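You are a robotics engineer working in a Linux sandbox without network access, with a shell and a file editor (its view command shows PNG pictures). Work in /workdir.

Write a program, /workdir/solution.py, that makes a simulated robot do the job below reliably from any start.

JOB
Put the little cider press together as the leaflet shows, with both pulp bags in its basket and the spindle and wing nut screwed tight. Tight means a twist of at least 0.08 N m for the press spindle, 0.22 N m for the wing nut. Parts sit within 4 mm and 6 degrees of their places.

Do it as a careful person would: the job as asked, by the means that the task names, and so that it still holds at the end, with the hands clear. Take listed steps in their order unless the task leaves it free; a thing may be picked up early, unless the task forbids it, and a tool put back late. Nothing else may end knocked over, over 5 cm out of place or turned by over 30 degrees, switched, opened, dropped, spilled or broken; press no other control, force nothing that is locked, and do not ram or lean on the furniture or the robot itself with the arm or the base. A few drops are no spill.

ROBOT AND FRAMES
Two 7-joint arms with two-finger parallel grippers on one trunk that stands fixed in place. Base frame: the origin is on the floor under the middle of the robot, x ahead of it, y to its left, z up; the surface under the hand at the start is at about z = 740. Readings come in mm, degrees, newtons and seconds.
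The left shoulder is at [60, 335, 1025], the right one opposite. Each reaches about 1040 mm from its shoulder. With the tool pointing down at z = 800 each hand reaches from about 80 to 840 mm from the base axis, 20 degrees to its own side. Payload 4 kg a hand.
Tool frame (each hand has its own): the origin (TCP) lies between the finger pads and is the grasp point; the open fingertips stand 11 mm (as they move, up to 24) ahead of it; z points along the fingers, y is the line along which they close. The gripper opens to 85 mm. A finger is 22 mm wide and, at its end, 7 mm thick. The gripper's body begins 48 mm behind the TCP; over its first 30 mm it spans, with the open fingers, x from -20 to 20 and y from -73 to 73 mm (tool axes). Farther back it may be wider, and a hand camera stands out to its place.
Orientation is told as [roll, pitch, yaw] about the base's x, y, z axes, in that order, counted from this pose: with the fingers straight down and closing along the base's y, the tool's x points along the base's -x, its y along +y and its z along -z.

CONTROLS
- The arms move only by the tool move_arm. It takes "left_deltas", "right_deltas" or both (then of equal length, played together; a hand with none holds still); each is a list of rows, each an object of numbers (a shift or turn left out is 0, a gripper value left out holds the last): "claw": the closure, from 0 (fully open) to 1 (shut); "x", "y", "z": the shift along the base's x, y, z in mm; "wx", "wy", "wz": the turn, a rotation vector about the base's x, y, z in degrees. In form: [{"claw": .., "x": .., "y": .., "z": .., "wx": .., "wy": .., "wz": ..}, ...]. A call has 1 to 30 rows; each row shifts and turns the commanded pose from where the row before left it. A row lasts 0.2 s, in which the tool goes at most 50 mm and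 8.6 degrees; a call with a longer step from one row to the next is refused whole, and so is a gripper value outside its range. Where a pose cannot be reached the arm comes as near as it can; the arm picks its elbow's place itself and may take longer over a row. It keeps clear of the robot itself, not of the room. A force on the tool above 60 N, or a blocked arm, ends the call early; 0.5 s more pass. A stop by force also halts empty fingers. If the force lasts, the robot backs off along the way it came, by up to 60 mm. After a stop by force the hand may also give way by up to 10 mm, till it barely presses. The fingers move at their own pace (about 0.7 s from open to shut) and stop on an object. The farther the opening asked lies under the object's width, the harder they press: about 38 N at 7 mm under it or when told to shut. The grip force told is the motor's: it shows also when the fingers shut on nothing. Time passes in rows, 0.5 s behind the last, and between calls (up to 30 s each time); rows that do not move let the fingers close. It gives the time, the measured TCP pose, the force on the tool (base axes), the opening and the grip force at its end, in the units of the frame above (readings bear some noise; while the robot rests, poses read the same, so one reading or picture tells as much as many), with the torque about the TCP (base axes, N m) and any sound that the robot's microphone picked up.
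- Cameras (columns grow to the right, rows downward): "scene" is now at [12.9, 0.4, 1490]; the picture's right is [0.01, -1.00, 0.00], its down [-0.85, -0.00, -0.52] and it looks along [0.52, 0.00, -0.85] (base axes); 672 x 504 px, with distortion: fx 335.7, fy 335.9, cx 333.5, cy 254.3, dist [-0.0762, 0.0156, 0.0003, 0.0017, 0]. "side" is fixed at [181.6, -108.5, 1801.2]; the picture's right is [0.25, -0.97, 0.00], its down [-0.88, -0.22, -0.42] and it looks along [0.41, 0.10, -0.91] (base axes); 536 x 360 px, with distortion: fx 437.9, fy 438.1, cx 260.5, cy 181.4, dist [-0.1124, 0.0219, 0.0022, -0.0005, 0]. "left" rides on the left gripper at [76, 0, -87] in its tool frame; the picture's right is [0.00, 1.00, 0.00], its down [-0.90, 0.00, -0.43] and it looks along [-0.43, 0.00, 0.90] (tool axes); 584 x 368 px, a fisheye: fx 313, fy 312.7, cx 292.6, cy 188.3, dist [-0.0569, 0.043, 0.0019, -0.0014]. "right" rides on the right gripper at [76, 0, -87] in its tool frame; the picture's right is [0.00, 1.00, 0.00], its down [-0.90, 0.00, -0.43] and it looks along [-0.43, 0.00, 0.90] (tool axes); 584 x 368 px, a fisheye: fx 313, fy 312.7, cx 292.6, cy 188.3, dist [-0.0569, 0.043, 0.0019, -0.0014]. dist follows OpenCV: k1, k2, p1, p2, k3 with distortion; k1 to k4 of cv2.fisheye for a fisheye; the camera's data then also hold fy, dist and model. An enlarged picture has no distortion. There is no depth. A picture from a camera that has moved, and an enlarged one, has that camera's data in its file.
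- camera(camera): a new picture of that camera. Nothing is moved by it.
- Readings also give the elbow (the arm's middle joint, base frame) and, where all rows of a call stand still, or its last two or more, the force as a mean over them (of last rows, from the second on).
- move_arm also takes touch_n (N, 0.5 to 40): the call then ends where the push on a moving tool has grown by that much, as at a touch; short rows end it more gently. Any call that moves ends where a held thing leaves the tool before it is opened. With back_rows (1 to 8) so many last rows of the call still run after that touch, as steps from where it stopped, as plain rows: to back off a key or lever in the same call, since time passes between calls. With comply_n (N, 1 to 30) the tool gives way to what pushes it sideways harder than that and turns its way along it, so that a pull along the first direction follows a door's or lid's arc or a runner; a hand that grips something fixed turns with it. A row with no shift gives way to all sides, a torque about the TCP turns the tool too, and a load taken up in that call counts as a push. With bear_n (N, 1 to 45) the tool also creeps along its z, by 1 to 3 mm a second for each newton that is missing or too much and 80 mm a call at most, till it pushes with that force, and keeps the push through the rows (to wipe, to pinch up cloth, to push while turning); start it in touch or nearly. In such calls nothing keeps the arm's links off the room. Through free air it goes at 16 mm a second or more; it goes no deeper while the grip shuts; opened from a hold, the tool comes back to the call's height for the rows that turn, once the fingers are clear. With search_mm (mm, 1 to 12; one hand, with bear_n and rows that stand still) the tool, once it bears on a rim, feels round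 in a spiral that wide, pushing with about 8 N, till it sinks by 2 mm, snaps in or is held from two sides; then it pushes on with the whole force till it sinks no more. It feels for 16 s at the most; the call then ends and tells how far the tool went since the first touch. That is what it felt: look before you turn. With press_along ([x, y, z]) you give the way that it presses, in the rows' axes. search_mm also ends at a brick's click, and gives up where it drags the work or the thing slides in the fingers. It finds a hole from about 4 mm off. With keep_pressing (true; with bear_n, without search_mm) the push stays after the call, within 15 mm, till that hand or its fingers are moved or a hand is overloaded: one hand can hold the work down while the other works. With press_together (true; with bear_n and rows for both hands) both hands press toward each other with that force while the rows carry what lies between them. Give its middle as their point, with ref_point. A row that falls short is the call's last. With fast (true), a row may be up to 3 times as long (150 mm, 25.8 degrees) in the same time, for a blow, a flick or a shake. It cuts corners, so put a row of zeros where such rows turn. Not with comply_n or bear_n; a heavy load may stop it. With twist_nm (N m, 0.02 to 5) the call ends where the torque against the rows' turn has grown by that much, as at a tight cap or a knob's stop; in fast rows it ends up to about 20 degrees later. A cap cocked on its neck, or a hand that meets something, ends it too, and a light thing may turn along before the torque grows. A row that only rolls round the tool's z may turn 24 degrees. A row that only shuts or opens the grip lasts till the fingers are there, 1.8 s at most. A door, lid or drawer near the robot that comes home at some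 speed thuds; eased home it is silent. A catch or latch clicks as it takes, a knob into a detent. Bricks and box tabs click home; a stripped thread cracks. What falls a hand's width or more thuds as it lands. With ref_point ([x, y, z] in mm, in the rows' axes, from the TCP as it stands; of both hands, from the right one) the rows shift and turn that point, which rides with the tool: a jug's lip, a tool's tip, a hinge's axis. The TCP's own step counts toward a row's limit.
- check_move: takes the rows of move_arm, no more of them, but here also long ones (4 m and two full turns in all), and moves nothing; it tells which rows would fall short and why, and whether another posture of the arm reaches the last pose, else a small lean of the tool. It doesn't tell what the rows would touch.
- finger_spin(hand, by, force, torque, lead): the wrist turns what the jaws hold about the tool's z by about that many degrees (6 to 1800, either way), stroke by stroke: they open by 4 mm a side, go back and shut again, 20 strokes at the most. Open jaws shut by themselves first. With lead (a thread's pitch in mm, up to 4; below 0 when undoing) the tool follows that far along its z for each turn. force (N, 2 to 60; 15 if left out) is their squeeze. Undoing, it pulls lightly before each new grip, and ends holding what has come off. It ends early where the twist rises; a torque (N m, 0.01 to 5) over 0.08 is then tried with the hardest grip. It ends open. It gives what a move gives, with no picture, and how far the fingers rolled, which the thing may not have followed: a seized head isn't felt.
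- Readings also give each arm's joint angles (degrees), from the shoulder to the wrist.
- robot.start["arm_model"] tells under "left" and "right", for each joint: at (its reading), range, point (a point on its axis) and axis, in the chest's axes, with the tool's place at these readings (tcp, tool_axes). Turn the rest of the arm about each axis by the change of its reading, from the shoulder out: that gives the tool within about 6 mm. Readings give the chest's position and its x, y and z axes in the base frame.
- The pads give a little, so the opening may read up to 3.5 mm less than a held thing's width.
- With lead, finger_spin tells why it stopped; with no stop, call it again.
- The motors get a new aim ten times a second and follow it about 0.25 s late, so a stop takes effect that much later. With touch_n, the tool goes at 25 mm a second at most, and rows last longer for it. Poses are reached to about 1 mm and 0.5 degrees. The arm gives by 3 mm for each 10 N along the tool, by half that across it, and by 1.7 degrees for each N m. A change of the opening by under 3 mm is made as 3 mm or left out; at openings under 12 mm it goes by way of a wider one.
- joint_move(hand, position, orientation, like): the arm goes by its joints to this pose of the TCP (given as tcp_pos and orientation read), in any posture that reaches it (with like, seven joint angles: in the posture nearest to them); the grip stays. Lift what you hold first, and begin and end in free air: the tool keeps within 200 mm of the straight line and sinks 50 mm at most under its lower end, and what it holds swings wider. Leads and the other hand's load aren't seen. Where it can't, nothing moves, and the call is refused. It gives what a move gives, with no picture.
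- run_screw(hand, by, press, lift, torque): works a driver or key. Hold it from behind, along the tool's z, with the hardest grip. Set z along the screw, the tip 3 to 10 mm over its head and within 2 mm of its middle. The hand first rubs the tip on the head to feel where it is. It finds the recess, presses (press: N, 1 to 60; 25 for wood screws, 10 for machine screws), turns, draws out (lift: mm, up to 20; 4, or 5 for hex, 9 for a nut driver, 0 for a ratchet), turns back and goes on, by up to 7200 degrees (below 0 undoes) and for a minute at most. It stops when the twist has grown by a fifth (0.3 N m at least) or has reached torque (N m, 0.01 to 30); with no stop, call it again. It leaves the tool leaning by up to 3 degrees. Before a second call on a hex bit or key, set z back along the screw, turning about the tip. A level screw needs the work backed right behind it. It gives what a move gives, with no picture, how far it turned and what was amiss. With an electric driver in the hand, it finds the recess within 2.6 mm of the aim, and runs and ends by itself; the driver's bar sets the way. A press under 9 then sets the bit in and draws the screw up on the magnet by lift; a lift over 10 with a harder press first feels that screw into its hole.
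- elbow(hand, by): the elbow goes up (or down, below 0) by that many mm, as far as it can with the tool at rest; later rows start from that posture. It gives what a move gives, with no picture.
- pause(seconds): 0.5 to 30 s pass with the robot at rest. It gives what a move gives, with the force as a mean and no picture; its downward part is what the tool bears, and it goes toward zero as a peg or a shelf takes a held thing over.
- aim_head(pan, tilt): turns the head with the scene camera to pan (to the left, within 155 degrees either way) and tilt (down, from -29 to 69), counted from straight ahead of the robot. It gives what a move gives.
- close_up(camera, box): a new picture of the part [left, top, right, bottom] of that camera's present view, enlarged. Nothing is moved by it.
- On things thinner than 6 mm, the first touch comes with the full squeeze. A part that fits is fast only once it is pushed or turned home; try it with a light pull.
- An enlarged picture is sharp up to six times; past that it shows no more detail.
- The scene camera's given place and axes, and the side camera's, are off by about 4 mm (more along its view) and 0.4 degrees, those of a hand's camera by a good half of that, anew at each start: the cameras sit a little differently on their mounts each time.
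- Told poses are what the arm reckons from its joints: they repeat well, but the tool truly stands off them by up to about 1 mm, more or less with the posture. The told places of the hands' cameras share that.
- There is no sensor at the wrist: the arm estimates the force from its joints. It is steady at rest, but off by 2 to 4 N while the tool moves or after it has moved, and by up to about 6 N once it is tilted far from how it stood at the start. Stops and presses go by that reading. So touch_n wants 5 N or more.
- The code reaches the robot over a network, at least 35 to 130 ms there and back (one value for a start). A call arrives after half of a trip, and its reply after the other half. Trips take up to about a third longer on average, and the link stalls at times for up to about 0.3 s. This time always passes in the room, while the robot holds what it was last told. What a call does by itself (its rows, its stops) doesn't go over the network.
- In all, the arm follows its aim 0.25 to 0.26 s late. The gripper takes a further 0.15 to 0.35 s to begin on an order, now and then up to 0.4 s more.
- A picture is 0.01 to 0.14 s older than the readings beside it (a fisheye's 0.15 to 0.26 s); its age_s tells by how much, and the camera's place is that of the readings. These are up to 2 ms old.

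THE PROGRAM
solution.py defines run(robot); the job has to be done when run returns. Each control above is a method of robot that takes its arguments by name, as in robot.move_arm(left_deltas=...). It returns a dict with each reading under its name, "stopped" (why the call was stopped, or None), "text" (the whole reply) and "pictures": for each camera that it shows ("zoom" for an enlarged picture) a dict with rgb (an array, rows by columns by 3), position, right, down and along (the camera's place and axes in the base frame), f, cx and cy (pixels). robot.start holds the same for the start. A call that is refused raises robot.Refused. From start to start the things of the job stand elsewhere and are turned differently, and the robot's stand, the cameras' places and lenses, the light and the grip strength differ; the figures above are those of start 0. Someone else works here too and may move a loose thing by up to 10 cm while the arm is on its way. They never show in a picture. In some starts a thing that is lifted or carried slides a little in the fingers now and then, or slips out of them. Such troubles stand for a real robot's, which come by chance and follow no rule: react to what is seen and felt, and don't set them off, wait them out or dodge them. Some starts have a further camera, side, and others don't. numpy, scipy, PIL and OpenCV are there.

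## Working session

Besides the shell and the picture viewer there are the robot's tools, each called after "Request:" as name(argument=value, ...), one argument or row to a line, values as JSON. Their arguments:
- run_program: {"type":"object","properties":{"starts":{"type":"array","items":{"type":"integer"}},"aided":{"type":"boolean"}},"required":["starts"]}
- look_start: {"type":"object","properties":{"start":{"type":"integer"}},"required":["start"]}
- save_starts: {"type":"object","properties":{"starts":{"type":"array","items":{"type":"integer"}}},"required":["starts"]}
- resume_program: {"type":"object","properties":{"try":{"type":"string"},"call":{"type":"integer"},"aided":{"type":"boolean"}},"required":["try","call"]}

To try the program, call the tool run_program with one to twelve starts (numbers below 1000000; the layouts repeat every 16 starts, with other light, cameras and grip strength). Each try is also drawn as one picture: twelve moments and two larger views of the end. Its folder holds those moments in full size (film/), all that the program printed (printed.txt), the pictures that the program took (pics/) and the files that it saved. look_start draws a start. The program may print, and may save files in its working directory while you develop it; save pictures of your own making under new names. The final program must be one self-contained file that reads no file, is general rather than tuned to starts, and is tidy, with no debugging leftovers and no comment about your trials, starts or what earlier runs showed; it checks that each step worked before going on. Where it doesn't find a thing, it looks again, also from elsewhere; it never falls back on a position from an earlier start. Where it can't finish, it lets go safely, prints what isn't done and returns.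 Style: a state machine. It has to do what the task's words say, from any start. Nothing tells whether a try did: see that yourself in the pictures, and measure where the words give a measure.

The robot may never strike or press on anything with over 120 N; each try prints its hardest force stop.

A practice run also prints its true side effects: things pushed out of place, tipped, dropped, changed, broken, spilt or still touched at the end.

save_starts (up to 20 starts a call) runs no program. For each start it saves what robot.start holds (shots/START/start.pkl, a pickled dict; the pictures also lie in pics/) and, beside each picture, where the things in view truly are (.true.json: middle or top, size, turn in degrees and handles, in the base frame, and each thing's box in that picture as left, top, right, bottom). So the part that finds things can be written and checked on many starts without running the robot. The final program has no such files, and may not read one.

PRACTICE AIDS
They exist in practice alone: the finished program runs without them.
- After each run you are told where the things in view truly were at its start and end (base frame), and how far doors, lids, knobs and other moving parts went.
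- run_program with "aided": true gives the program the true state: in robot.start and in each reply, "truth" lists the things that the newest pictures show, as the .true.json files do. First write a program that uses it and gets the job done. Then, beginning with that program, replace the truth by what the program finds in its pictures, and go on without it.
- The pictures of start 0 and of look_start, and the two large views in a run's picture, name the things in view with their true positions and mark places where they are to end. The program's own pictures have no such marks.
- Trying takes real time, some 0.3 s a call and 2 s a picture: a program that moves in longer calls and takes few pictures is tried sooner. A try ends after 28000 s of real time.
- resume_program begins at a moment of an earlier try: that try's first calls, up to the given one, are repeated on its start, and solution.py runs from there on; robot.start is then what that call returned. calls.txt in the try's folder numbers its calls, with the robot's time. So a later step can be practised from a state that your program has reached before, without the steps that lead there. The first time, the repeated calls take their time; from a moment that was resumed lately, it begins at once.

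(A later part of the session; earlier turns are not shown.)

```bash
cd /workdir && ls -la . src dev runs && wc -l src/*.py && cat src/a_geom.py src/b_vision.py
```

```text
.:
total 72
drwxr-xr-x  8 agent agent  4096 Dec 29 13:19 .
drwxr-xr-x 22 root  root   4096 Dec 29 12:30 ..
drwxr-xr-x  2 agent agent  4096 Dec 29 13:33 dev
-rw-r--r--  1 agent agent   703 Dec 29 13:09 mont.py
drwxr-xr-x  2 agent agent  4096 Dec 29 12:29 pics
drwxr-xr-x 11 agent agent  4096 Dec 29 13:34 runs
drwxr-xr-x 18 agent agent  4096 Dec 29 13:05 shots
-rw-r--r--  1 agent agent   813 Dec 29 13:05 show_truth.py
-rw-r--r--  1 agent agent 28866 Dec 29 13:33 solution.py
drwxr-xr-x  2 agent agent  4096 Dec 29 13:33 src
drwxr-xr-x  3 agent agent  4096 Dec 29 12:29 start0

dev:
total 68
drwxr-xr-x 2 agent agent 4096 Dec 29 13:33 .
drwxr-xr-x 8 agent agent 4096 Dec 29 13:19 ..
-rw-r--r-- 1 agent agent 6304 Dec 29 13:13 base.py
-rw-r--r-- 1 agent agent 1364 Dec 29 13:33 dbg.py
-rw-r--r-- 1 agent agent 1562 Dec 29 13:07 e1.py
-rw-r--r-- 1 agent agent 2317 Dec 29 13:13 e2.py
-rw-r--r-- 1 agent agent 1011 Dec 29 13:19 e3.py
-rw-r--r-- 1 agent agent 2044 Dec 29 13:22 e4.py
-rw-r--r-- 1 agent agent 2909 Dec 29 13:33 e5.py
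-rw-r--r-- 1 agent agent 1112 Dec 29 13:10 rect.py
-rw-r--r-- 1 agent agent 1926 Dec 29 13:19 t1.py
-rw-r--r-- 1 agent agent 1701 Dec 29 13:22 t2.py
-rw-r--r-- 1 agent agent 1352 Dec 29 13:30 t3.py
-rw-r--r-- 1 agent agent  335 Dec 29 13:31 t4.py
-rw-r--r-- 1 agent agent 1223 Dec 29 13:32 t5.py
-rw-r--r-- 1 agent agent 1312 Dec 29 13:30 vis.py

runs:
total 44
drwxr-xr-x 11 agent agent 4096 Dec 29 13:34 .
drwxr-xr-x  8 agent agent 4096 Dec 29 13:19 ..
drwxr-xr-x  4 agent agent 4096 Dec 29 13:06 002_start8
drwxr-xr-x  3 agent agent 4096 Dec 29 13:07 003_start8
drwxr-xr-x  4 agent agent 4096 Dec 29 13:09 004_start8
drwxr-xr-x  4 agent agent 4096 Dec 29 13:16 005_start8
drwxr-xr-x  4 agent agent 4096 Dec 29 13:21 006_start13
drwxr-xr-x  4 agent agent 4096 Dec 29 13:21 006_start4
drwxr-xr-x  4 agent agent 4096 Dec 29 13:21 006_start8
drwxr-xr-x  4 agent agent 4096 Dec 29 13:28 007_start8
drwxr-xr-x  4 agent agent 4096 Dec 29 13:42 008_start8

src:
total 40
drwxr-xr-x 2 agent agent 4096 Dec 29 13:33 .
drwxr-xr-x 8 agent agent 4096 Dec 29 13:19 ..
-rw-r--r-- 1 agent agent 6062 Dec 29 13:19 a_geom.py
-rw-r--r-- 1 agent agent 7357 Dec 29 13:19 b_vision.py
-rw-r--r-- 1 agent agent 1874 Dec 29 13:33 c_parts.py
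-rw-r--r-- 1 agent agent 9300 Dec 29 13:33 d_arm.py
  183 src/a_geom.py
  153 src/b_vision.py
   30 src/c_parts.py
  230 src/d_arm.py
  596 total
"""Puts the little cider press together as its leaflet shows.

Lengths are in mm, angles in degrees, forces in N. Places are in the robot's base frame.
"""
import itertools

import cv2
import numpy as np
from scipy.optimize import least_squares
from scipy.spatial.transform import Rotation

# ---------------------------------------------------------------- geometry

UP = np.array([0.0, 0.0, 1.0])


def vec(*values):
    return np.array(values, float)


def norm(v):
    return float(np.linalg.norm(v))


def unit(v):
    v = np.asarray(v, float)
    return v / np.maximum(np.linalg.norm(v, axis=-1, keepdims=True), 1e-9)


def turn(rotation_vector):
    return Rotation.from_rotvec(rotation_vector, degrees=True).as_matrix()


def turn_vector(matrix):
    return Rotation.from_matrix(matrix).as_rotvec(degrees=True)


def turn_z(angle):
    c, s = np.cos(np.radians(angle)), np.sin(np.radians(angle))
    return np.array([[c, -s, 0], [s, c, 0], [0, 0, 1]])


def heading(angle):
    return turn_z(angle)[:, 0]


def bearing(v):
    return float(np.degrees(np.arctan2(v[1], v[0])))


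def wrap(angle, period=360):
    return (angle + period / 2) % period - period / 2


def angle_between(a, b):
    return float(np.degrees(np.arccos(np.clip(unit(a) @ unit(b), -1, 1))))


def flat(v):
    return vec(v[0], v[1], 0)


def swing(a, b):
    """The shortest rotation, as a vector, that takes direction a to direction b."""
    return unit(np.cross(a, b)) * angle_between(a, b)


class Pose:
    """A rigid frame: origin p and axes R."""

    def __init__(self, p=(0, 0, 0), R=np.eye(3)):
        self.p, self.R = np.array(p, float), np.array(R, float)

    @staticmethod
    def at(x=0, y=0, z=0, yaw=0):
        return Pose((x, y, z), turn_z(yaw))

    def __mul__(self, other):
        return Pose(self(other.p), self.R @ other.R)

    def __call__(self, points):
        return np.asarray(points, float) @ self.R.T + self.p

    def inverse(self):
        return Pose(-self.p @ self.R, self.R.T)

    def shifted(self, by):
        return Pose(self.p + by, self.R)

    def nudged(self, step):
        """Shifted by step[:3] and turned about its origin by step[3:], both in its own axes."""
        return self * Pose(step[:3], turn(step[3:]))

    @property
    def yaw(self):
        return bearing(turn(swing(self.R[:, 2], UP)) @ self.R[:, 0])

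    @property
    def tilt(self):
        return angle_between(self.R[:, 2], UP)


def rectangle(x0, x1, y0, y1):
    return np.array([[x0, y0], [x1, y0], [x1, y1], [x0, y1]], float)


def arc(radius, start, end, count):
    a = np.radians(np.linspace(start, end, count))
    return radius * np.c_[np.cos(a), np.sin(a)]


def circle(radius, count=48):
    return arc(radius, 0, 360, count + 1)[:-1]


def turned(outline, angle):
    return outline @ turn_z(angle)[:2, :2].T


class Prism:
    """A convex outline drawn out from z0 to z1; a hole or a bare line hides nothing."""

    def __init__(self, outline, z0, z1, step=3.0, hole=False, solid=True, foot=True):
        self.outline, self.z0, self.z1 = np.array(outline, float), z0, z1
        self.solid, self.foot, self.step = solid and not hole, foot and not hole, step
        sides = np.roll(self.outline, -1, 0) - self.outline
        lengths = np.linalg.norm(sides, axis=1)
        self.normals = unit(sides[:, ::-1] * [1, -1]) * (-1 if hole else 1)
        ends = np.cumsum(lengths)
        along = np.arange(step / 2, ends[-1], step)
        self.side = np.searchsorted(ends, along)
        share = 1 - (ends[self.side] - along) / lengths[self.side]
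        self.rim = self.outline[self.side] + sides[self.side] * share[:, None]
        self.planes = np.vstack([np.c_[self.normals, np.zeros(len(sides)), (self.normals * self.outline).sum(1)],
                                 [0, 0, 1, z1], [0, 0, -1, -z0]])

    def contour(self, eye):
        """Rows of point, tangent and outward direction along the outline that the eye sees."""
        faces = ((eye[:2] - self.outline) * self.normals).sum(1) > 0
        rows = []
        for z, up in [(self.z1, 1)] + [(self.z0, -1)] * self.foot:
            use = faces[self.side] != (up * (eye[2] - z) > 0)
            n, one = self.normals[self.side[use]], np.ones(use.sum())
            rows.append(np.c_[self.rim[use], z * one, -n[:, 1], n[:, 0], 0 * one, n, up * one])
        if self.foot:
            z = np.arange(self.z0 + self.step, self.z1 - self.step / 2, self.step)
            for i in np.flatnonzero(faces != np.roll(faces, 1)):
                row = np.tile(np.r_[self.outline[i], 0, UP, self.normals[i] + self.normals[i - 1], 0], (len(z), 1))
                row[:, 2] = z
                rows.append(row)
        return np.vstack(rows)

    def hides(self, points, eye, margin=-0.4):
        depth = points @ self.planes[:, :3].T - self.planes[:, 3] - margin
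        rate = (eye - points) @ self.planes[:, :3].T
        t = -depth / np.where(np.abs(rate) < 1e-9, 1e-9, rate)
        return np.where(rate < 0, t, 0).max(1).clip(0) < np.where(rate >= 0, t, 1).min(1).clip(None, 1)

    def distance(self, points):
        """Roughly how far the points lie outside."""
        depth = points @ self.planes[:, :3].T - self.planes[:, 3]
        return np.hypot(depth[:, :-2].max(1).clip(0), depth[:, -2:].max(1).clip(0))


def hidden(bodies, points, eye, margin=-0.4):
    """Which points lie behind one of the bodies, each a pair of prisms and pose."""
    mask = np.zeros(len(points), bool)
    for prisms, pose in bodies:
        back = pose.inverse()
        local, local_eye = back(points), back(eye)
        for prism in prisms:
            if prism.solid:
                mask |= prism.hides(local, local_eye, margin)
    return mask


def contour(prisms, pose, eye):
    """The visible outline of a shape in its own frame: points, tangents, outward directions."""
    local_eye = pose.inverse()(eye)
    rows = np.vstack([prism.contour(local_eye) for prism in prisms])
    rows = rows[~hidden([(prisms, Pose())], rows[:, :3], local_eye)]
    return rows[:, :3], rows[:, 3:6], rows[:, 6:]


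# ---------------------------------------------------------------- pictures

NO_MOUNT_ERROR = np.zeros(6)


class View:
    """A picture with its camera. The frame's axes are the picture's right, down and depth."""

    def __init__(self, picture, mount=NO_MOUNT_ERROR, screens=()):
        axes = np.array([picture["right"], picture["down"], picture["along"]], float).T
        self.told = Pose(picture["position"], Rotation.from_matrix(axes).as_matrix())
        self.frame = self.told.nudged(mount)
        self.focal = vec(picture["f"], picture.get("fy", picture["f"]))
        self.middle = vec(picture["cx"], picture["cy"])
        self.model, self.dist = picture.get("model"), picture.get("dist")
        self.rgb = np.asarray(picture["rgb"])
        self.size = vec(self.rgb.shape[1], self.rgb.shape[0])
        self.screens = list(screens)
        self.cache = {}

    @property
    def eye(self):
        return self.frame.p

    def project(self, points, frame=None):
        frame = frame or self.frame
        local = (np.asarray(points, float) - frame.p) @ frame.R
        xy = local[..., :2] / np.maximum(local[..., 2:], 1e-3)
        r = np.linalg.norm(xy, axis=-1, keepdims=True) + 1e-9
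        if self.model == "fisheye":
            a = np.arctan(r)
            xy = xy / r * a * (1 + sum(k * a ** (2 * i + 2) for i, k in enumerate(self.dist)))
        elif self.model:
            k1, k2, p1, p2, k3 = self.dist
            x, y, r = xy[..., :1], xy[..., 1:], r.clip(0, 1.8)
            xy = xy * (1 + k1 * r ** 2 + k2 * r ** 4 + k3 * r ** 6) + np.concatenate(
                [2 * p1 * x * y + p2 * (r * r + 2 * x * x), p1 * (r * r + 2 * y * y) + 2 * p2 * x * y], -1)
        return xy * self.focal + self.middle

    def on_level(self, pixels, z):
        """Where the rays of an enlarged picture's pixels meet the height z."""
        xy = (np.asarray(pixels, float) - self.middle) / self.focal
        rays = np.concatenate([xy, np.ones_like(xy[..., :1])], -1) @ self.frame.R.T
        return self.eye + rays * ((z - self.eye[2]) / rays[..., 2:])

    def pixels_per_mm(self, point):
        return self.focal[0] / max((point - self.eye) @ self.frame.R[:, 2], 1)

    def inside(self, pixels, margin=2):
        return ((pixels >= margin) & (pixels <= self.size - 1 - margin)).all(-1)

    def shows(self, points):
        return self.inside(self.project(points)) & ~hidden(self.screens, points, self.eye, 1.5)

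    def tones(self):
        """Lightness, warmth and redness, on a scale that shade and exposure only shift."""
        if "tones" not in self.cache:
            smooth = cv2.GaussianBlur(self.rgb.astype(np.float32), (0, 0), 1.0)
            r, g, b = np.moveaxis(np.log(smooth + 12), 2, 0)
            self.cache["tones"] = np.dstack([0.4 * r + 0.45 * g + 0.15 * b, r - b, r - g])
        return self.cache["tones"]


def sample(image, pixels):
    """The image's values at an array of pixels whose last axis holds column and row."""
    points = pixels.reshape(-1, 2).astype(np.float32)
    padded = np.zeros((-(-max(len(points), 1) // 1024) * 1024, 2), np.float32)
    padded[:len(points)] = points
    values = cv2.remap(image, padded.reshape(-1, 1024, 2), None, cv2.INTER_LINEAR, borderMode=cv2.BORDER_REPLICATE)
    return values.reshape(len(padded), -1)[:len(points)].reshape(pixels.shape[:-1] + image.shape[2:])


def edge_normals(view, pose, points, tangents, outward):
    """The pixels of outline points and the directions out of the shape there."""
    pixels = view.project(pose(points))
    normals = unit((view.project(pose(points + tangents)) - pixels)[:, ::-1] * [1, -1])
    side = ((view.project(pose(points + 0.5 * outward)) - pixels) * normals).sum(1)
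    return pixels, normals * np.where(side < 0, -1, 1)[:, None]


def edge_strength(slope, contrast):
    """How much a change of tones on the way out of a shape looks like its edge."""
    if contrast is None:
        return np.linalg.norm(slope * vec(1, 1.3, 1.3), axis=-1)
    return (-slope @ contrast).clip(0)


class Edges:
    """The edges that a view shows near the outline of a shape, within reach mm."""

    def __init__(self, view, prisms, pose, reach, contrast=None, floor=0.012):
        points, tangents, outward = contour(prisms, pose, view.eye)
        self.count = len(points)
        use = view.shows(pose(points))
        points, tangents, outward = points[use], tangents[use], outward[use]
        self.view, self.in_view = view, len(points)
        self.scale = view.pixels_per_mm(pose(points.mean(0)) if len(points) else pose.p)
        pixels, normals = edge_normals(view, pose, points, tangents, outward)
        span = max(reach * self.scale, 2.0)
        offsets = np.arange(-np.ceil(span) - 1, np.ceil(span) + 1.1, 0.5)
        lines = pixels[:, None] + normals[:, None] * offsets[:, None]
        beside = normals[:, None, ::-1] * [1, -1]
        profile = sum(sample(view.tones(), lines + k * beside) for k in (-3, -1.5, 0, 1.5, 3)) / 5
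        strength = edge_strength(np.gradient(profile, 0.5, axis=1), contrast)
        before, here, after = strength[:, :-2], strength[:, 1:-1], strength[:, 2:]
        peaks = (here >= before) & (here > after) & (here > floor)
        best = (peaks * np.sqrt(here) * np.exp(-0.7 * (offsets[1:-1] / span) ** 2)).argmax(1)
        rows = np.arange(len(points))
        a, b, c, found = before[rows, best], here[rows, best], after[rows, best], peaks[rows, best]
        shift = offsets[best + 1] + 0.25 * (a - c) / np.minimum(a - 2 * b + c, -1e-9)
        self.points, self.normals = points[found], normals[found]
        self.pixels = (pixels + normals * shift[:, None])[found]
        self.weights = np.sqrt(np.minimum(b[found] / (4 * floor), 1))

    def misses(self, pose, frame=None):
        """How far the shape's outline lies beside the edges, in mm."""
        return ((self.view.project(pose(self.points), frame) - self.pixels) * self.normals).sum(1) / self.scale


def solve(misses, spreads, softness):
    """The step that makes the misses small. A spread is how far that part of the step may well go."""
    spreads = np.asarray(spreads, float)
    free = np.flatnonzero(spreads > 0)

    def whole(x):
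        step = np.zeros(len(spreads))
        step[free] = x
        return step

    def cost(x):
        m = misses(whole(x)) / softness
        return np.r_[np.sign(m) * np.sqrt(np.log1p(m * m)), x / spreads[free]]

    return whole(least_squares(cost, np.zeros(len(free)), diff_step=None, x_scale=spreads[free], max_nfev=12).x)


ON_LEVEL = (20, 20, 0, 0, 0, 20)


def fit(views, prisms, pose, spreads=ON_LEVEL, reaches=(5, 3, 1.5, 0.8), contrast=None):
    """Lays a shape's outline on the edges in the views. Gives the pose and the share of it that is met."""
    start, step = pose, np.zeros(6)
    for reach in reaches:
        found = [Edges(view, prisms, pose, reach, contrast) for view in views]
        if sum(len(edges.points) for edges in found) < 8:
            return pose, 0.0
        step = solve(lambda s: np.concatenate([e.misses(start.nudged(s)) * e.weights for e in found]),
                     spreads, reach / 3)
        pose = start.nudged(step)
    met = sum((e.weights * (np.abs(e.misses(pose)) < max(0.7, 1 / e.scale))).sum() for e in found)
    return pose, met / max(sum(e.in_view for e in found), 0.4 * sum(e.count for e in found))
```

```bash
cd /workdir && cat src/c_parts.py src/d_arm.py
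```

```text
# ---------------------------------------------------------------- the parts, each in its own frame with z = 0 at its foot

SOCKET_RADIUS = 55.3
SOCKET_BEARINGS = [22.5 + 45 * k for k in range(8)]
PAN_FLOOR, PAN_TOP = 36.0, 54.0
STAVE_LENGTH = 118.0
BASKET_TOP = PAN_FLOOR + STAVE_LENGTH
SPINDLE_LENGTH = 180.0

SOCKETS = [Prism(turned(wall, angle), PAN_FLOOR, PAN_TOP, 2.5, foot=False) for angle in SOCKET_BEARINGS for wall in (
    rectangle(60.7, 64.0, -20.2, 20.2), rectangle(46.6, 49.9, -17.2, 17.2),
    rectangle(49.9, 60.7, 17.6, 20.2), rectangle(49.9, 60.7, -20.2, -17.6))]
PAN = [Prism(circle(94, 72), 26, PAN_TOP, 5, solid=False), Prism(rectangle(-17, 17, -118, -93), 30, 46)]
STAVE = [Prism(rectangle(-5, 5, -17, 17), 0, STAVE_LENGTH - 2, 2), Prism(rectangle(-3, 3, -17, 17), 0, STAVE_LENGTH, 2)]
RACK = [Prism(rectangle(-50, 50, -105, 105), 0, 26, 4)]
RACK_SLOTS = [Pose.at(x, y, 6) for x in (27.5, -27.5) for y in (-75, -25, 25, 75)]
HOOP = [Prism(circle(67.5, 72), 0, 18.5, 4, solid=False), Prism(circle(53.5, 72), 15, 18.5, 4, hole=True)]
HOLDER = [Prism(rectangle(-22, 22, -22, 22), 0, 40)]
SPINDLE = [Prism(circle(7, 24), 0, SPINDLE_LENGTH, 2)]
BAG = [Prism(np.vstack([arc(44.5, -68, 68, 13) - [27.5, 0], [[-14.5, 41], [-18, 36], [-18, -36], [-14.5, -41]]]), 0, 103)]
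BOARD = [Prism(arc(47.6, -88.8, 88.8, 25), 0, 12), Prism(rectangle(15.5, 45.5, -6, 6), 12, 27, 2)]
BLOCK = [Prism(rectangle(-28, 28, -11, 11), 0, 24, 2)]
WASHER = [Prism(circle(28), 0, 8, 2.5, solid=False), Prism(circle(7.5, 24), 4, 7, 2, hole=True)]
NUT = [Prism(circle(16, 36), 0, 24, 2), Prism(circle(7.2, 24), 12, 24, 2, hole=True)] + [
    Prism(turned(piece, angle), low, high, 2) for angle in (0, 180) for piece, low, high in (
        (rectangle(15, 27, -4.2, 4.2), 4, 27), (rectangle(27, 39, -4.2, 4.2), 8, 32), (rectangle(39, 50, -4.2, 4.2), 14, 34.5))]

RED = vec(1, 0, 0.5)


# ---------------------------------------------------------------- the arms

TOOL_DOWN = np.diag([-1.0, 1.0, -1.0])
CAMERA = Pose((75.6, 0, -86.5), np.array([[0, 1, 0], [-0.9027, 0, -0.4302], [-0.4302, 0, 0.9027]]).T)
WRIST_TO_TCP = 309.5
UPPER_ARM, FOREARM = 420.8, 314.4
LONGEST_REACH = 724.0
FULLY_OPEN = 85.0


class Trouble(Exception):
    """A step did not go as planned."""


class Lost(Trouble):
    """The held part has left the fingers."""


def fingertip(opening):
    """How far the fingertips stand ahead of the TCP."""
    return float(np.interp(opening, [12, 25, 42, 64, 85], [24, 23.6, 22, 17.7, 11]))


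def finger_prisms(opening):
    """Fingers and palm in the tool's frame."""
    inner, tip = opening / 2, fingertip(opening)
    pieces = [(11, inner, inner + 8, tip - 20, tip), (11, inner, inner + 11, tip - 38, tip - 20),
              (15, inner + 1, inner + 25, tip - 52, tip - 35), (19, 0.5 * inner + 6, 50 + 0.5 * inner, -80, tip - 52)]
    return [Prism(rectangle(-x, x, *sorted((s * y0, s * y1))), z0, z1, 10) for s in (1, -1)
            for x, y0, y1, z0, z1 in pieces] + [Prism(rectangle(-20, 20, -35, 35), -80, -48, 10)]


class Stance:
    """A place of the tool: its TCP, its yaw counted through whole turns, and its lean as a level rotation vector."""

    def __init__(self, p, yaw, lean=(0, 0, 0)):
        self.p, self.yaw, self.lean = np.array(p, float), float(yaw), np.array(lean, float)

    @staticmethod
    def of(pose, near_yaw):
        lean = swing(-UP, pose.R[:, 2])
        yaw = bearing(turn(-lean) @ -pose.R[:, 0])
        return Stance(pose.p, near_yaw + wrap(yaw - near_yaw), lean)

    @property
    def pose(self):
        return Pose(self.p, turn(self.lean) @ turn_z(self.yaw) @ TOOL_DOWN)

    def shifted(self, by):
        return Stance(self.p + by, self.yaw, self.lean)

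    def at_height(self, z):
        return self.shifted(UP * (z - self.p[2]))

    def angle_to(self, other):
        return float(np.hypot(other.yaw - self.yaw, norm(other.lean - self.lean)))

    def toward(self, other, share):
        return Stance(self.p + (other.p - self.p) * share, self.yaw + (other.yaw - self.yaw) * share,
                      self.lean + (other.lean - self.lean) * share)

    def steps(self, other, length, angle):
        count = max(1, int(np.ceil(max(norm(other.p - self.p) / length, self.angle_to(other) / angle))))
        return [self.toward(other, (i + 1) / count) for i in range(count)]


def row_between(a, b):
    step = np.r_[b.p - a.p, turn_vector(b.pose.R @ a.pose.R.T)]
    return dict(zip(("x", "y", "z", "wx", "wy", "wz"), map(float, step)))


class Link:
    """The robot with its latest readings."""

    def __init__(self, robot):
        self.robot, self.readings = robot, dict(robot.start)

    def call(self, name, **arguments):
        try:
            reply = getattr(self.robot, name)(**arguments)
        except self.robot.Refused as refusal:
            raise Trouble(f"{name} was refused: {refusal}") from refusal
        self.readings.update(reply)
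        return reply

    def enlarge(self, camera, whole, points):
        """An enlarged picture that holds the points; whole is the camera's present view."""
        pixels = whole.project(points)
        low, high = pixels.min(0).clip(0, whole.size - 30), pixels.max(0).clip(30, whole.size)
        box = np.r_[np.floor(low), np.ceil(np.maximum(high, low + 30))]
        return self.call("close_up", camera=camera, box=[int(b) for b in box])["pictures"]["zoom"]


class Arm:
    def __init__(self, link, name):
        self.link, self.name, self.side = link, name, 1 if name == "left" else -1
        self.shoulder = vec(60, 335 * self.side, 1025)
        self.lens = link.robot.start["pictures"][name]
        self.mount = np.zeros(6)
        self.bias = np.zeros(3)
        self.load = None
        self.goal = self.stance

    def reading(self, name):
        return np.array(self.link.readings[f"{self.name}_{name}"], float)

    @property
    def opening(self):
        return float(self.reading("opening"))

    @property
    def pose(self):
        """The tool's measured pose, as the latest picture's camera data would tell it."""
        axes = Rotation.from_euler("xyz", self.reading("orientation"), degrees=True).as_matrix()
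        return Pose(self.reading("tcp_pos") + self.bias, axes @ TOOL_DOWN)

    @property
    def stance(self):
        pose = self.pose
        forearm = bearing(self.wrist(pose) - self.reading("elbow"))
        return Stance.of(pose, forearm + self.side * (180 - self.reading("joint angles")[6]))

    @staticmethod
    def wrist(pose):
        return pose.p - WRIST_TO_TCP * pose.R[:, 2]

    def roll(self, stance):
        """How far the hand is rolled from the stop of its last joint."""
        return self.side * (stance.yaw - bearing(self.wrist(stance.pose) - self.shoulder))

    def stance_for(self, pose):
        return Stance.of(pose, bearing(self.wrist(pose) - self.shoulder) + 175 * self.side)

    def reaches(self, stance, spare=0.0):
        pose = stance.pose
        span = self.wrist(pose) - self.shoulder
        length = norm(span)
        if not 260 < length < LONGEST_REACH - spare or not 8 < self.roll(stance) < 338:
            return False
        bend = np.degrees(np.arccos((length ** 2 + FOREARM ** 2 - UPPER_ARM ** 2) / (2 * length * FOREARM)))
        forearm = turn(unit(np.cross(UP, span)) * bend) @ span
        return angle_between(forearm, pose.R[:, 2]) < 112

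    def play(self, rows, **options):
        """Sends rows. Gives whether they all ran."""
        for first in range(0, len(rows), 30):
            reply = self.link.call("move_arm", **{f"{self.name}_deltas": rows[first:first + 30]}, **options)
            if reply["stopped"] or options.get("bear_n"):
                self.goal = self.stance
            self.check_load()
            if reply["stopped"]:
                return False
        return True

    def check_load(self):
        if self.load and self.opening < self.load.width - 4.5:
            raise Lost(f"the {self.load.kind.name} has left the fingers")

    def rows(self, path, pace):
        rows, here = [], self.goal
        for stance in path:
            for step in here.steps(stance, pace, 8.0):
                rows.append(row_between(here, step))
                here = step
        self.goal = here
        return rows

    def move(self, *path, pace=35.0, opening=None):
        """Goes through free air along the stances."""
        measured = self.stance
        if norm(measured.p - self.goal.p) > 1.5 or measured.angle_to(self.goal) > 0.7:
            self.goal = measured
        rows = self.rows(path, pace) + [{"x": 0.0}]
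        if opening is not None:
            rows[0]["claw"] = self.closure(opening)
        if not self.play(rows):
            raise Trouble(f"the {self.name} arm was stopped: {self.link.readings['stopped']}")
        if norm(self.pose.p - self.goal.p) > 15 or self.stance.angle_to(self.goal) > 5:
            self.goal = self.stance
            raise Trouble(f"the {self.name} arm fell short")

    def settle(self, stance, within=0.4):
        """Goes to a nearby stance and takes out what the play in the joints leaves."""
        for _ in range(4):
            measured = self.stance
            off = norm(measured.p - stance.p)
            if off < within and measured.angle_to(stance) < 0.35:
                break
            self.goal = measured
            self.play(self.rows([measured.toward(stance, 1 if off > 1.5 else 0.65)], 15) + [{"x": 0.0}])
        self.goal = stance

    def feel(self, stance, force=8.0, pace=4.0):
        """Goes slowly toward a stance. Gives whether it got there without a touch."""
        return self.play(self.rows([stance], pace), touch_n=force)

    def bear(self, force, rows=3, **options):
        self.play([{"x": 0.0}] * rows, bear_n=force, **options)

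    @staticmethod
    def closure(opening):
        return float(np.interp(opening, [0, 12.4, 25.2, 42.4, 64.3, 85.2], [1, 0.85, 0.7, 0.5, 0.25, 0]))

    def set_opening(self, opening):
        self.play([{"claw": self.closure(opening)}])

    def look(self, points, screens=()):
        """An enlarged picture of the points from the hand's camera."""
        frame = self.pose * CAMERA
        whole = View(dict(self.lens, position=frame.p, right=frame.R[:, 0], down=frame.R[:, 1], along=frame.R[:, 2]))
        view = View(self.link.enlarge(self.name, whole, points), self.mount, screens)
        view.tool = view.told * CAMERA.inverse()
        view.screens.append((finger_prisms(self.opening), view.tool))
        shift = view.tool.p - self.pose.p
        self.bias, self.goal = self.bias + shift, self.goal.shifted(shift)
        return view

    def facing(self, point, distance, yaw, tilt=0.0, aside=0.0):
        """The stance in which the camera looks at a point; a tilt makes it look more steeply down."""
        stance = Stance((0, 0, 0), yaw, tilt * heading(yaw + 90))
        frame = stance.pose * CAMERA
        return stance.shifted(point - frame(vec(aside, 0, distance)))


def around(point, radius, rise=None):
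    """Points that span a drum about a point."""
    ring = np.c_[circle(radius, 8), np.zeros(8)] + point
    return ring if rise is None else np.vstack([ring, ring + UP * rise])
```

```bash
cd /workdir && cat dev/dbg.py dev/e5.py dev/vis.py mont.py; ls runs/008_start8; cat runs/008_start8/printed.txt
```

```text
import pickle as _pk
def ps(p): return '(%.1f %.1f %.1f yaw %.1f tilt %.1f)'%(*p.p,p.yaw,p.tilt)
def rnd(x,n=1): return np.round(np.array(x,float),n).tolist()
def draw(view,prisms,pose,im=None,col=(0,255,0)):
    if im is None: im=view.rgb[:,:,::-1].copy()
    P,_,_=contour(prisms,pose,view.eye); P=pose(P); P=P[view.shows(P)]
    for u in view.project(P): cv2.circle(im,tuple(np.round(u*16).astype(int)),12,col,-1,cv2.LINE_AA,4)
    return im
def keep(name,view,*bodies):
    im=view.rgb[:,:,::-1].copy()
    for (pr,po),c in zip(bodies,[(0,255,0),(255,255,0),(255,0,255),(0,255,255)]*9): draw(view,pr,po,im,c)
    cv2.imwrite(name+'.png',im)
    d=dict(view.__dict__); d['cache']={}
    def enc(x):
        if isinstance(x,Pose): return ('P',x.p,x.R)
        if isinstance(x,Prism): return ('Q',x.__dict__)
        if isinstance(x,(list,tuple)): return [enc(y) for y in x]
        return x
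    _pk.dump(({k:enc(v) for k,v in d.items()},enc(bodies)),open(name+'.vw','wb'))
def tr(link,name,near):
    t=[t for t in link.readings.get('truth',[]) if name in t['name']]
    if not t: return None
    t=min(t,key=lambda t:np.linalg.norm(np.array(t['centre'])-near)); return t['centre'],t['yaw'],t['tilt']
def extra(link): return [l for l in link.readings['text'].split('\n') if not l.startswith(('left_','right_','chest','head','t:','left joints','right joints'))]
class Ld:
    def __init__(s,w): s.width=w; s.kind=s; s.name='x'
def run(robot):
    link=Link(robot); L=Arm(link,'left'); R=Arm(link,'right'); L.mount=vec(2.13,.5,-5.3,0,-.15,-.31)
    R.move(Stance([320,-450,1060],-60))
    pan=Pose.at(589.1,104.2,740,-15.7); rack=Pose.at(492.5,360,740)
    seats=sorted([Pose.at(*(SOCKET_RADIUS*heading(a)[:2]),PAN_FLOOR,a) for a in SOCKET_BEARINGS],key=lambda s:-norm((pan*s).p-L.shoulder))
    done=[]
    L.move(Stance([470,330,1010],90),opening=24)
    for k,(slot,seat) in enumerate(zip(RACK_SLOTS,seats)):
        st=rack*slot; g=Stance(st(vec(0,0,112)),90)
        L.move(g.at_height(1010),g.at_height(895)); 
        v=L.look(around(st(vec(0,0,90)),30,28)); f,q=fit([v],STAVE,st,spreads=(3,3,0,0,0,2),reaches=(3,1.5,.8)); keep('pre%d'%k,v,(STAVE,f))
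        g=Stance(f(vec(0,0,112)),90); L.settle(g.at_height(895)); L.feel(g); L.set_opening(0); hold=L.pose.inverse()*f; L.load=Ld(10)
        print(k,'rack',ps(f),round(q,2))
        opts=[]
        for flip in (0,180):
            s=L.stance_for(pan*seat*Pose.at(yaw=flip)*hold.inverse())
            if L.reaches(s): opts.append((sum(norm((pan*d).p[:2]-(s.pose*CAMERA).p[:2])<55 for d in done),abs(s.yaw-120),flip,s))
        _,_,flip,s=min(opts,key=lambda o:o[:2]); se=seat*Pose.at(yaw=flip)
        L.move(g.at_height(900),pace=12); L.move(g.at_height(1005),s.at_height(1005),s.shifted(UP*50)); L.move(s.shifted(UP*22),pace=12)
        for it in range(3):
            held=L.pose*hold
            v=L.look(np.vstack([around((pan*se)(vec(0,0,18)),45),held(vec(0,0,122))]),[(STAVE,pan*d) for d in done])
            held,q2=fit([v],STAVE[:1],v.tool*hold,spreads=(1,1.5,1,1,.5,.5),reaches=(3,1.5,.8,.5)); h2=v.tool.inverse()*held
            v.screens.append((STAVE,held)); pan,q=fit([v],SOCKETS,pan,spreads=(3,3,0,0,0,1),reaches=(2,1.2,.7),contrast=RED); v.screens.pop()
            if it==0: keep('over%d'%k,v,(STAVE[:1],held),(SOCKETS,pan))
            e=(pan*se).inverse()*held
            print('   pan',ps(pan),round(q,2),'held',rnd((hold.inverse()*h2).p),rnd(turn_vector((hold.inverse()*h2).R)),round(q2,2),'err',rnd(e.p,2),rnd(turn_vector(e.R)),tr(link,'stave',held.p+[0,0,59]))
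            s=Stance.of(pan*se*h2.inverse(),s.yaw)
            if norm(e.p[:2])<.25: break
            L.settle(s.shifted(UP*21),.25)
            if norm(e.p[:2])<1: break
        L.feel(s.shifted(-UP*2),6,3); e=(pan*se).inverse()*L.pose*h2; print('   touch',rnd(e.p,2))
        if e.p[2]>6:
            t0=link.readings['t']; L.bear(10,search_mm=2.5); e=(pan*se).inverse()*L.pose*h2; print('   search',round(link.readings['t']-t0,1),rnd(e.p,2))
        L.load=None; L.set_opening(24); L.move(L.stance.shifted(UP*45),pace=12); done.append(seat); L.move(L.goal.at_height(1000))
    L.move(L.facing(pan(vec(0,0,154)),230,100,20),opening=85); v=L.look(around(pan(vec(0,0,154)),70)); keep('ring',v,*[(STAVE,pan*d) for d in done])
import sys,pickle,glob
for f in sorted(glob.glob('/workdir/src/[a-e]_*.py')): exec(compile(open(f).read(),f,'exec'))
def load(f): return pickle.load(open(f,'rb'))
def draw(view,prisms,pose,im=None,col=(0,255,0),sc=1):
    if im is None: im=cv2.resize(view.rgb[:,:,::-1],None,fx=sc,fy=sc,interpolation=cv2.INTER_CUBIC).copy()
    P,_,_=contour(prisms,pose,view.eye); P=pose(P); P=P[view.shows(P)]
    for u in view.project(P): cv2.circle(im,tuple(np.round(((u+.5)*sc-.5)*16).astype(int)),14,col,-1,cv2.LINE_AA,4)
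    return im
def ps(p): return '(%.1f %.1f %.1f yaw %.1f tilt %.1f)'%(*p.p,p.yaw,p.tilt)
def ortho(v,pose,z,half,sc,gain=1.,grid=10):
    n=int(2*half*sc); g=(np.arange(n)+.5)/sc-half; u,w=np.meshgrid(g,-g)
    im=sample(v.rgb,v.project(pose(np.dstack([u,w,np.full_like(u,z)]))))[:,:,::-1]
    im=np.clip(im*float(gain),0,255).astype(np.uint8).copy()
    if grid:
        for x in np.arange(-int(half//grid)*grid,half,grid):
            for y in np.arange(-int(half//grid)*grid,half,grid): cv2.circle(im,(int((x+half)*sc),int((half-y)*sc)),1 if (x and y) else 2,(0,255,0),-1)
    return im
def tri(obs):
    A=np.zeros((3,3));b=np.zeros(3)
    for v,uv in obs:
        d=unit(v.on_level(uv,v.eye[2]-100)-v.eye); M=np.eye(3)-np.outer(d,d); A+=M;b+=M@v.eye
    return np.round(np.linalg.solve(A,b),1)
import sys,cv2,numpy as np
# usage: mont.py out cols scale [r] files...
out,cols,sc=sys.argv[1],int(sys.argv[2]),float(sys.argv[3]); fs=sys.argv[4:]
rot=fs[0]=='r'
if rot: fs=fs[1:]
ims=[cv2.imread(f) for f in fs]
if rot: ims=[i[::-1,::-1].copy() for i in ims]
ims=[cv2.resize(i,None,fx=sc,fy=sc,interpolation=cv2.INTER_AREA if sc<1 else cv2.INTER_CUBIC) for i in ims]
H=max(i.shape[0] for i in ims);W=max(i.shape[1] for i in ims)
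rows=(len(ims)+cols-1)//cols
m=np.zeros((H*rows,W*cols,3),np.uint8)
for k,i in enumerate(ims):
    y,x=H*(k//cols),W*(k%cols); m[y:y+i.shape[0],x:x+i.shape[1]]=i
    cv2.putText(m,fs[k].split('/')[-1][:-4],(x+3,y+12),0,0.42,(0,255,0),1)
cv2.imwrite(out,m); print(m.shape)
calls.txt
film
film.png
over0.png
over0.vw
over1.png
over1.vw
over2.png
over2.vw
over3.png
over3.vw
over4.png
over4.vw
over5.png
over5.vw
over6.png
over6.vw
over7.png
over7.vw
pics
pre0.png
pre0.vw
pre1.png
pre1.vw
pre2.png
pre2.vw
pre3.png
pre3.vw
pre4.png
pre4.vw
pre5.png
pre5.vw
pre6.png
pre6.vw
pre7.png
pre7.vw
printed.txt
ring.png
ring.vw
solution.py
0 rack (521.0 284.2 746.0 yaw -0.0 tilt 0.0) 0.64
   pan (589.1 105.0 740.0 yaw -15.7 tilt 0.0) 0.79 held [-0.1, -0.4, 0.5] [0.4, -0.1, -0.1] 1.0 err [1.15, -1.48, 22.79] [0.3, -0.2, -0.4] ([633.0, 70.0, 857.0], -128.0, 0)
   pan (589.6 105.6 740.0 yaw -15.5 tilt 0.0) 0.83 held [-0.2, -0.6, -0.1] [0.2, -0.1, -0.1] 1.0 err [-0.09, -1.21, 20.67] [-0.2, 0.1, -0.1] ([633.0, 71.0, 856.0], -128.0, 1)
   pan (589.2 104.9 740.0 yaw -15.6 tilt 0.0) 0.83 held [-0.2, 0.1, 1.3] [0.7, -0.1, -0.0] 0.96 err [0.51, 1.46, 22.03] [0.6, -0.2, 0.1] ([634.0, 72.0, 856.0], -128.0, 0)
   touch [0.49, -1.49, 1.74]
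1 rack (521.1 334.3 746.0 yaw 0.0 tilt 0.0) 0.64
   pan (589.0 103.6 740.0 yaw -15.5 tilt 0.0) 0.63 held [-0.6, -0.9, 0.8] [-0.1, -0.2, -0.0] 1.0 err [-1.14, -1.83, 22.6] [-0.2, -0.3, -0.1] ([644.0, 110.0, 857.0], 97.0, 0)
   pan (589.1 103.9 740.0 yaw -15.7 tilt 0.0) 0.55 held [-0.7, 0.9, 1.8] [1.0, -0.1, -0.0] 1.0 err [0.76, 1.56, 21.85] [0.9, -0.3, 0.1] ([643.0, 109.0, 856.0], 97.0, 0)
   pan (588.6 104.4 740.0 yaw -15.6 tilt 0.0) 0.46 held [-0.7, -0.6, 0.3] [0.1, -0.1, -0.0] 1.0 err [-0.16, -0.66, 19.8] [-0.8, -0.2, -0.3] ([643.0, 109.0, 855.0], 97.0, 1)
   touch [-0.07, -0.66, -0.12]
2 rack (521.0 384.4 746.0 yaw -0.0 tilt 0.0) 0.69
   pan (590.1 104.7 740.0 yaw -15.6 tilt 0.0) 0.42 held [0.1, -0.3, 1.8] [0.6, -0.1, 0.0] 1.0 err [0.1, -2.23, 23.88] [0.7, 0.0, 0.3] ([594.0, 49.0, 857.0], -173.0, 0)
   pan (589.6 104.9 740.0 yaw -15.6 tilt 0.0) 0.35 held [0.1, -0.4, 1.8] [0.6, -0.1, 0.1] 1.0 err [-0.07, -0.92, 19.96] [-0.4, 0.0, -0.2] ([597.0, 50.0, 853.0], -173.0, 1)
   touch [-0.02, -1.4, 1.96]
3 rack (520.9 434.3 746.0 yaw 0.1 tilt 0.0) 0.65
   pan (588.9 103.9 740.0 yaw -15.4 tilt 0.0) 0.52 held [-0.1, 0.7, 1.0] [0.6, -0.1, 0.0] 1.0 err [1.06, 1.07, 22.29] [0.7, -0.2, 0.1] ([622.0, 149.0, 857.0], -38.0, 0)
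   pan (589.2 104.1 740.0 yaw -15.3 tilt 0.0) 0.5 held [-0.4, -0.1, 0.8] [0.2, 0.0, 0.1] 1.0 err [0.57, -0.96, 20.28] [-0.5, 0.0, -0.0] ([622.0, 149.0, 855.0], -38.0, 1)
   pan (589.0 104.1 740.0 yaw -15.3 tilt 0.0) 0.5 held [-0.4, -0.7, 0.7] [-0.2, 0.1, 0.0] 1.0 err [0.72, -1.33, 21.18] [-0.5, -0.3, 0.0] ([622.0, 148.0, 856.0], -38.0, 0)
   touch [-0.39, -1.89, 0.49]
4 rack (465.7 284.5 746.0 yaw -0.1 tilt 0.0) 0.64
   pan (589.0 104.3 740.0 yaw -15.9 tilt 0.0) 0.44 held [0.1, -1.4, 0.3] [-0.5, -0.2, 0.0] 1.0 err [0.11, -1.86, 22.22] [-0.3, -0.2, 0.4] ([553.0, 61.0, 857.0], -38.0, 0)
   pan (588.7 104.1 740.0 yaw -15.9 tilt 0.0) 0.44 held [-0.0, -1.0, 0.2] [0.0, -0.2, -0.0] 0.97 err [-0.14, 0.13, 20.91] [0.5, 0.2, -0.1] ([552.0, 62.0, 856.0], -38.0, 1)
   touch [-0.32, -0.52, 18.12]
   search 4.8 [1.2, -2.82, 0.41]
5 rack (466.1 334.2 746.0 yaw -0.2 tilt 0.0) 0.76
   pan (589.8 104.5 740.0 yaw -15.2 tilt 0.0) 0.36 held [-0.5, -0.6, 1.6] [0.3, 0.2, -0.0] 0.98 err [-1.36, -0.45, 22.54] [0.4, 0.4, -0.7] ([583.0, 160.0, 856.0], -173.0, 0)
   pan (589.6 104.0 740.0 yaw -15.3 tilt 0.0) 0.29 held [-0.6, -1.4, 1.1] [-0.4, 0.2, -0.0] 0.99 err [-1.33, -0.62, 20.63] [-0.7, -0.0, -0.1] ([584.0, 160.0, 855.0], -172.0, 0)
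   pan (590.0 104.8 740.0 yaw -15.0 tilt 0.0) 0.43 held [-0.7, -0.5, 1.5] [0.4, 0.3, -0.0] 0.96 err [0.99, 1.13, 21.07] [1.0, 0.0, -0.4] ([584.0, 158.0, 855.0], -172.0, 1)
   touch [0.81, -0.59, 19.08]
   search 18.4 [0.52, -1.03, 1.28]
6 rack (465.9 384.2 746.0 yaw -0.0 tilt 0.0) 0.68
   pan (589.9 103.7 740.0 yaw -15.6 tilt 0.0) 0.36 held [-0.5, -1.6, -0.1] [-0.9, 0.1, 0.0] 1.0 err [-1.36, -1.59, 21.25] [-0.9, 0.0, 0.4] ([535.0, 96.0, 857.0], 97.0, 0)
   pan (589.7 103.4 740.0 yaw -15.7 tilt 0.0) 0.4 held [-0.6, 1.3, 2.1] [1.2, 0.1, -0.0] 1.0 err [-0.65, 2.94, 22.64] [2.2, 0.1, -0.1] ([534.0, 95.0, 856.0], 97.0, 1)
   pan (590.0 103.7 740.0 yaw -15.6 tilt 0.0) 0.36 held [-0.7, 0.2, 1.5] [0.4, 0.2, 0.1] 1.0 err [-0.44, -1.11, 19.65] [-0.6, 0.1, -0.1] ([534.0, 96.0, 853.0], 97.0, 1)
   touch [0.22, -1.18, 1.44]
7 rack (465.9 434.6 746.0 yaw -0.3 tilt 0.0) 0.77
   pan (589.1 104.6 740.0 yaw -15.6 tilt 0.0) 0.18 held [-0.1, -1.4, 0.5] [-0.4, 0.1, -0.0] 1.0 err [1.36, -1.34, 22.55] [-0.4, 0.3, 0.1] ([547.0, 138.0, 857.0], -128.0, 0)
   pan (588.8 104.9 740.0 yaw -15.7 tilt 0.0) 0.15 held [-0.3, 1.3, 1.4] [1.3, 0.1, -0.0] 1.0 err [0.4, 2.4, 21.98] [1.6, -0.0, 0.3] ([546.0, 140.0, 856.0], -128.0, 0)
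   pan (588.8 104.5 740.0 yaw -15.7 tilt 0.0) 0.11 held [-0.2, 0.1, 1.0] [0.6, 0.1, 0.0] 1.0 err [0.37, -0.78, 20.94] [-0.5, -0.0, 0.4] ([546.0, 139.0, 855.0], -128.0, 1)
   touch [0.6, -1.3, 1.35]
```

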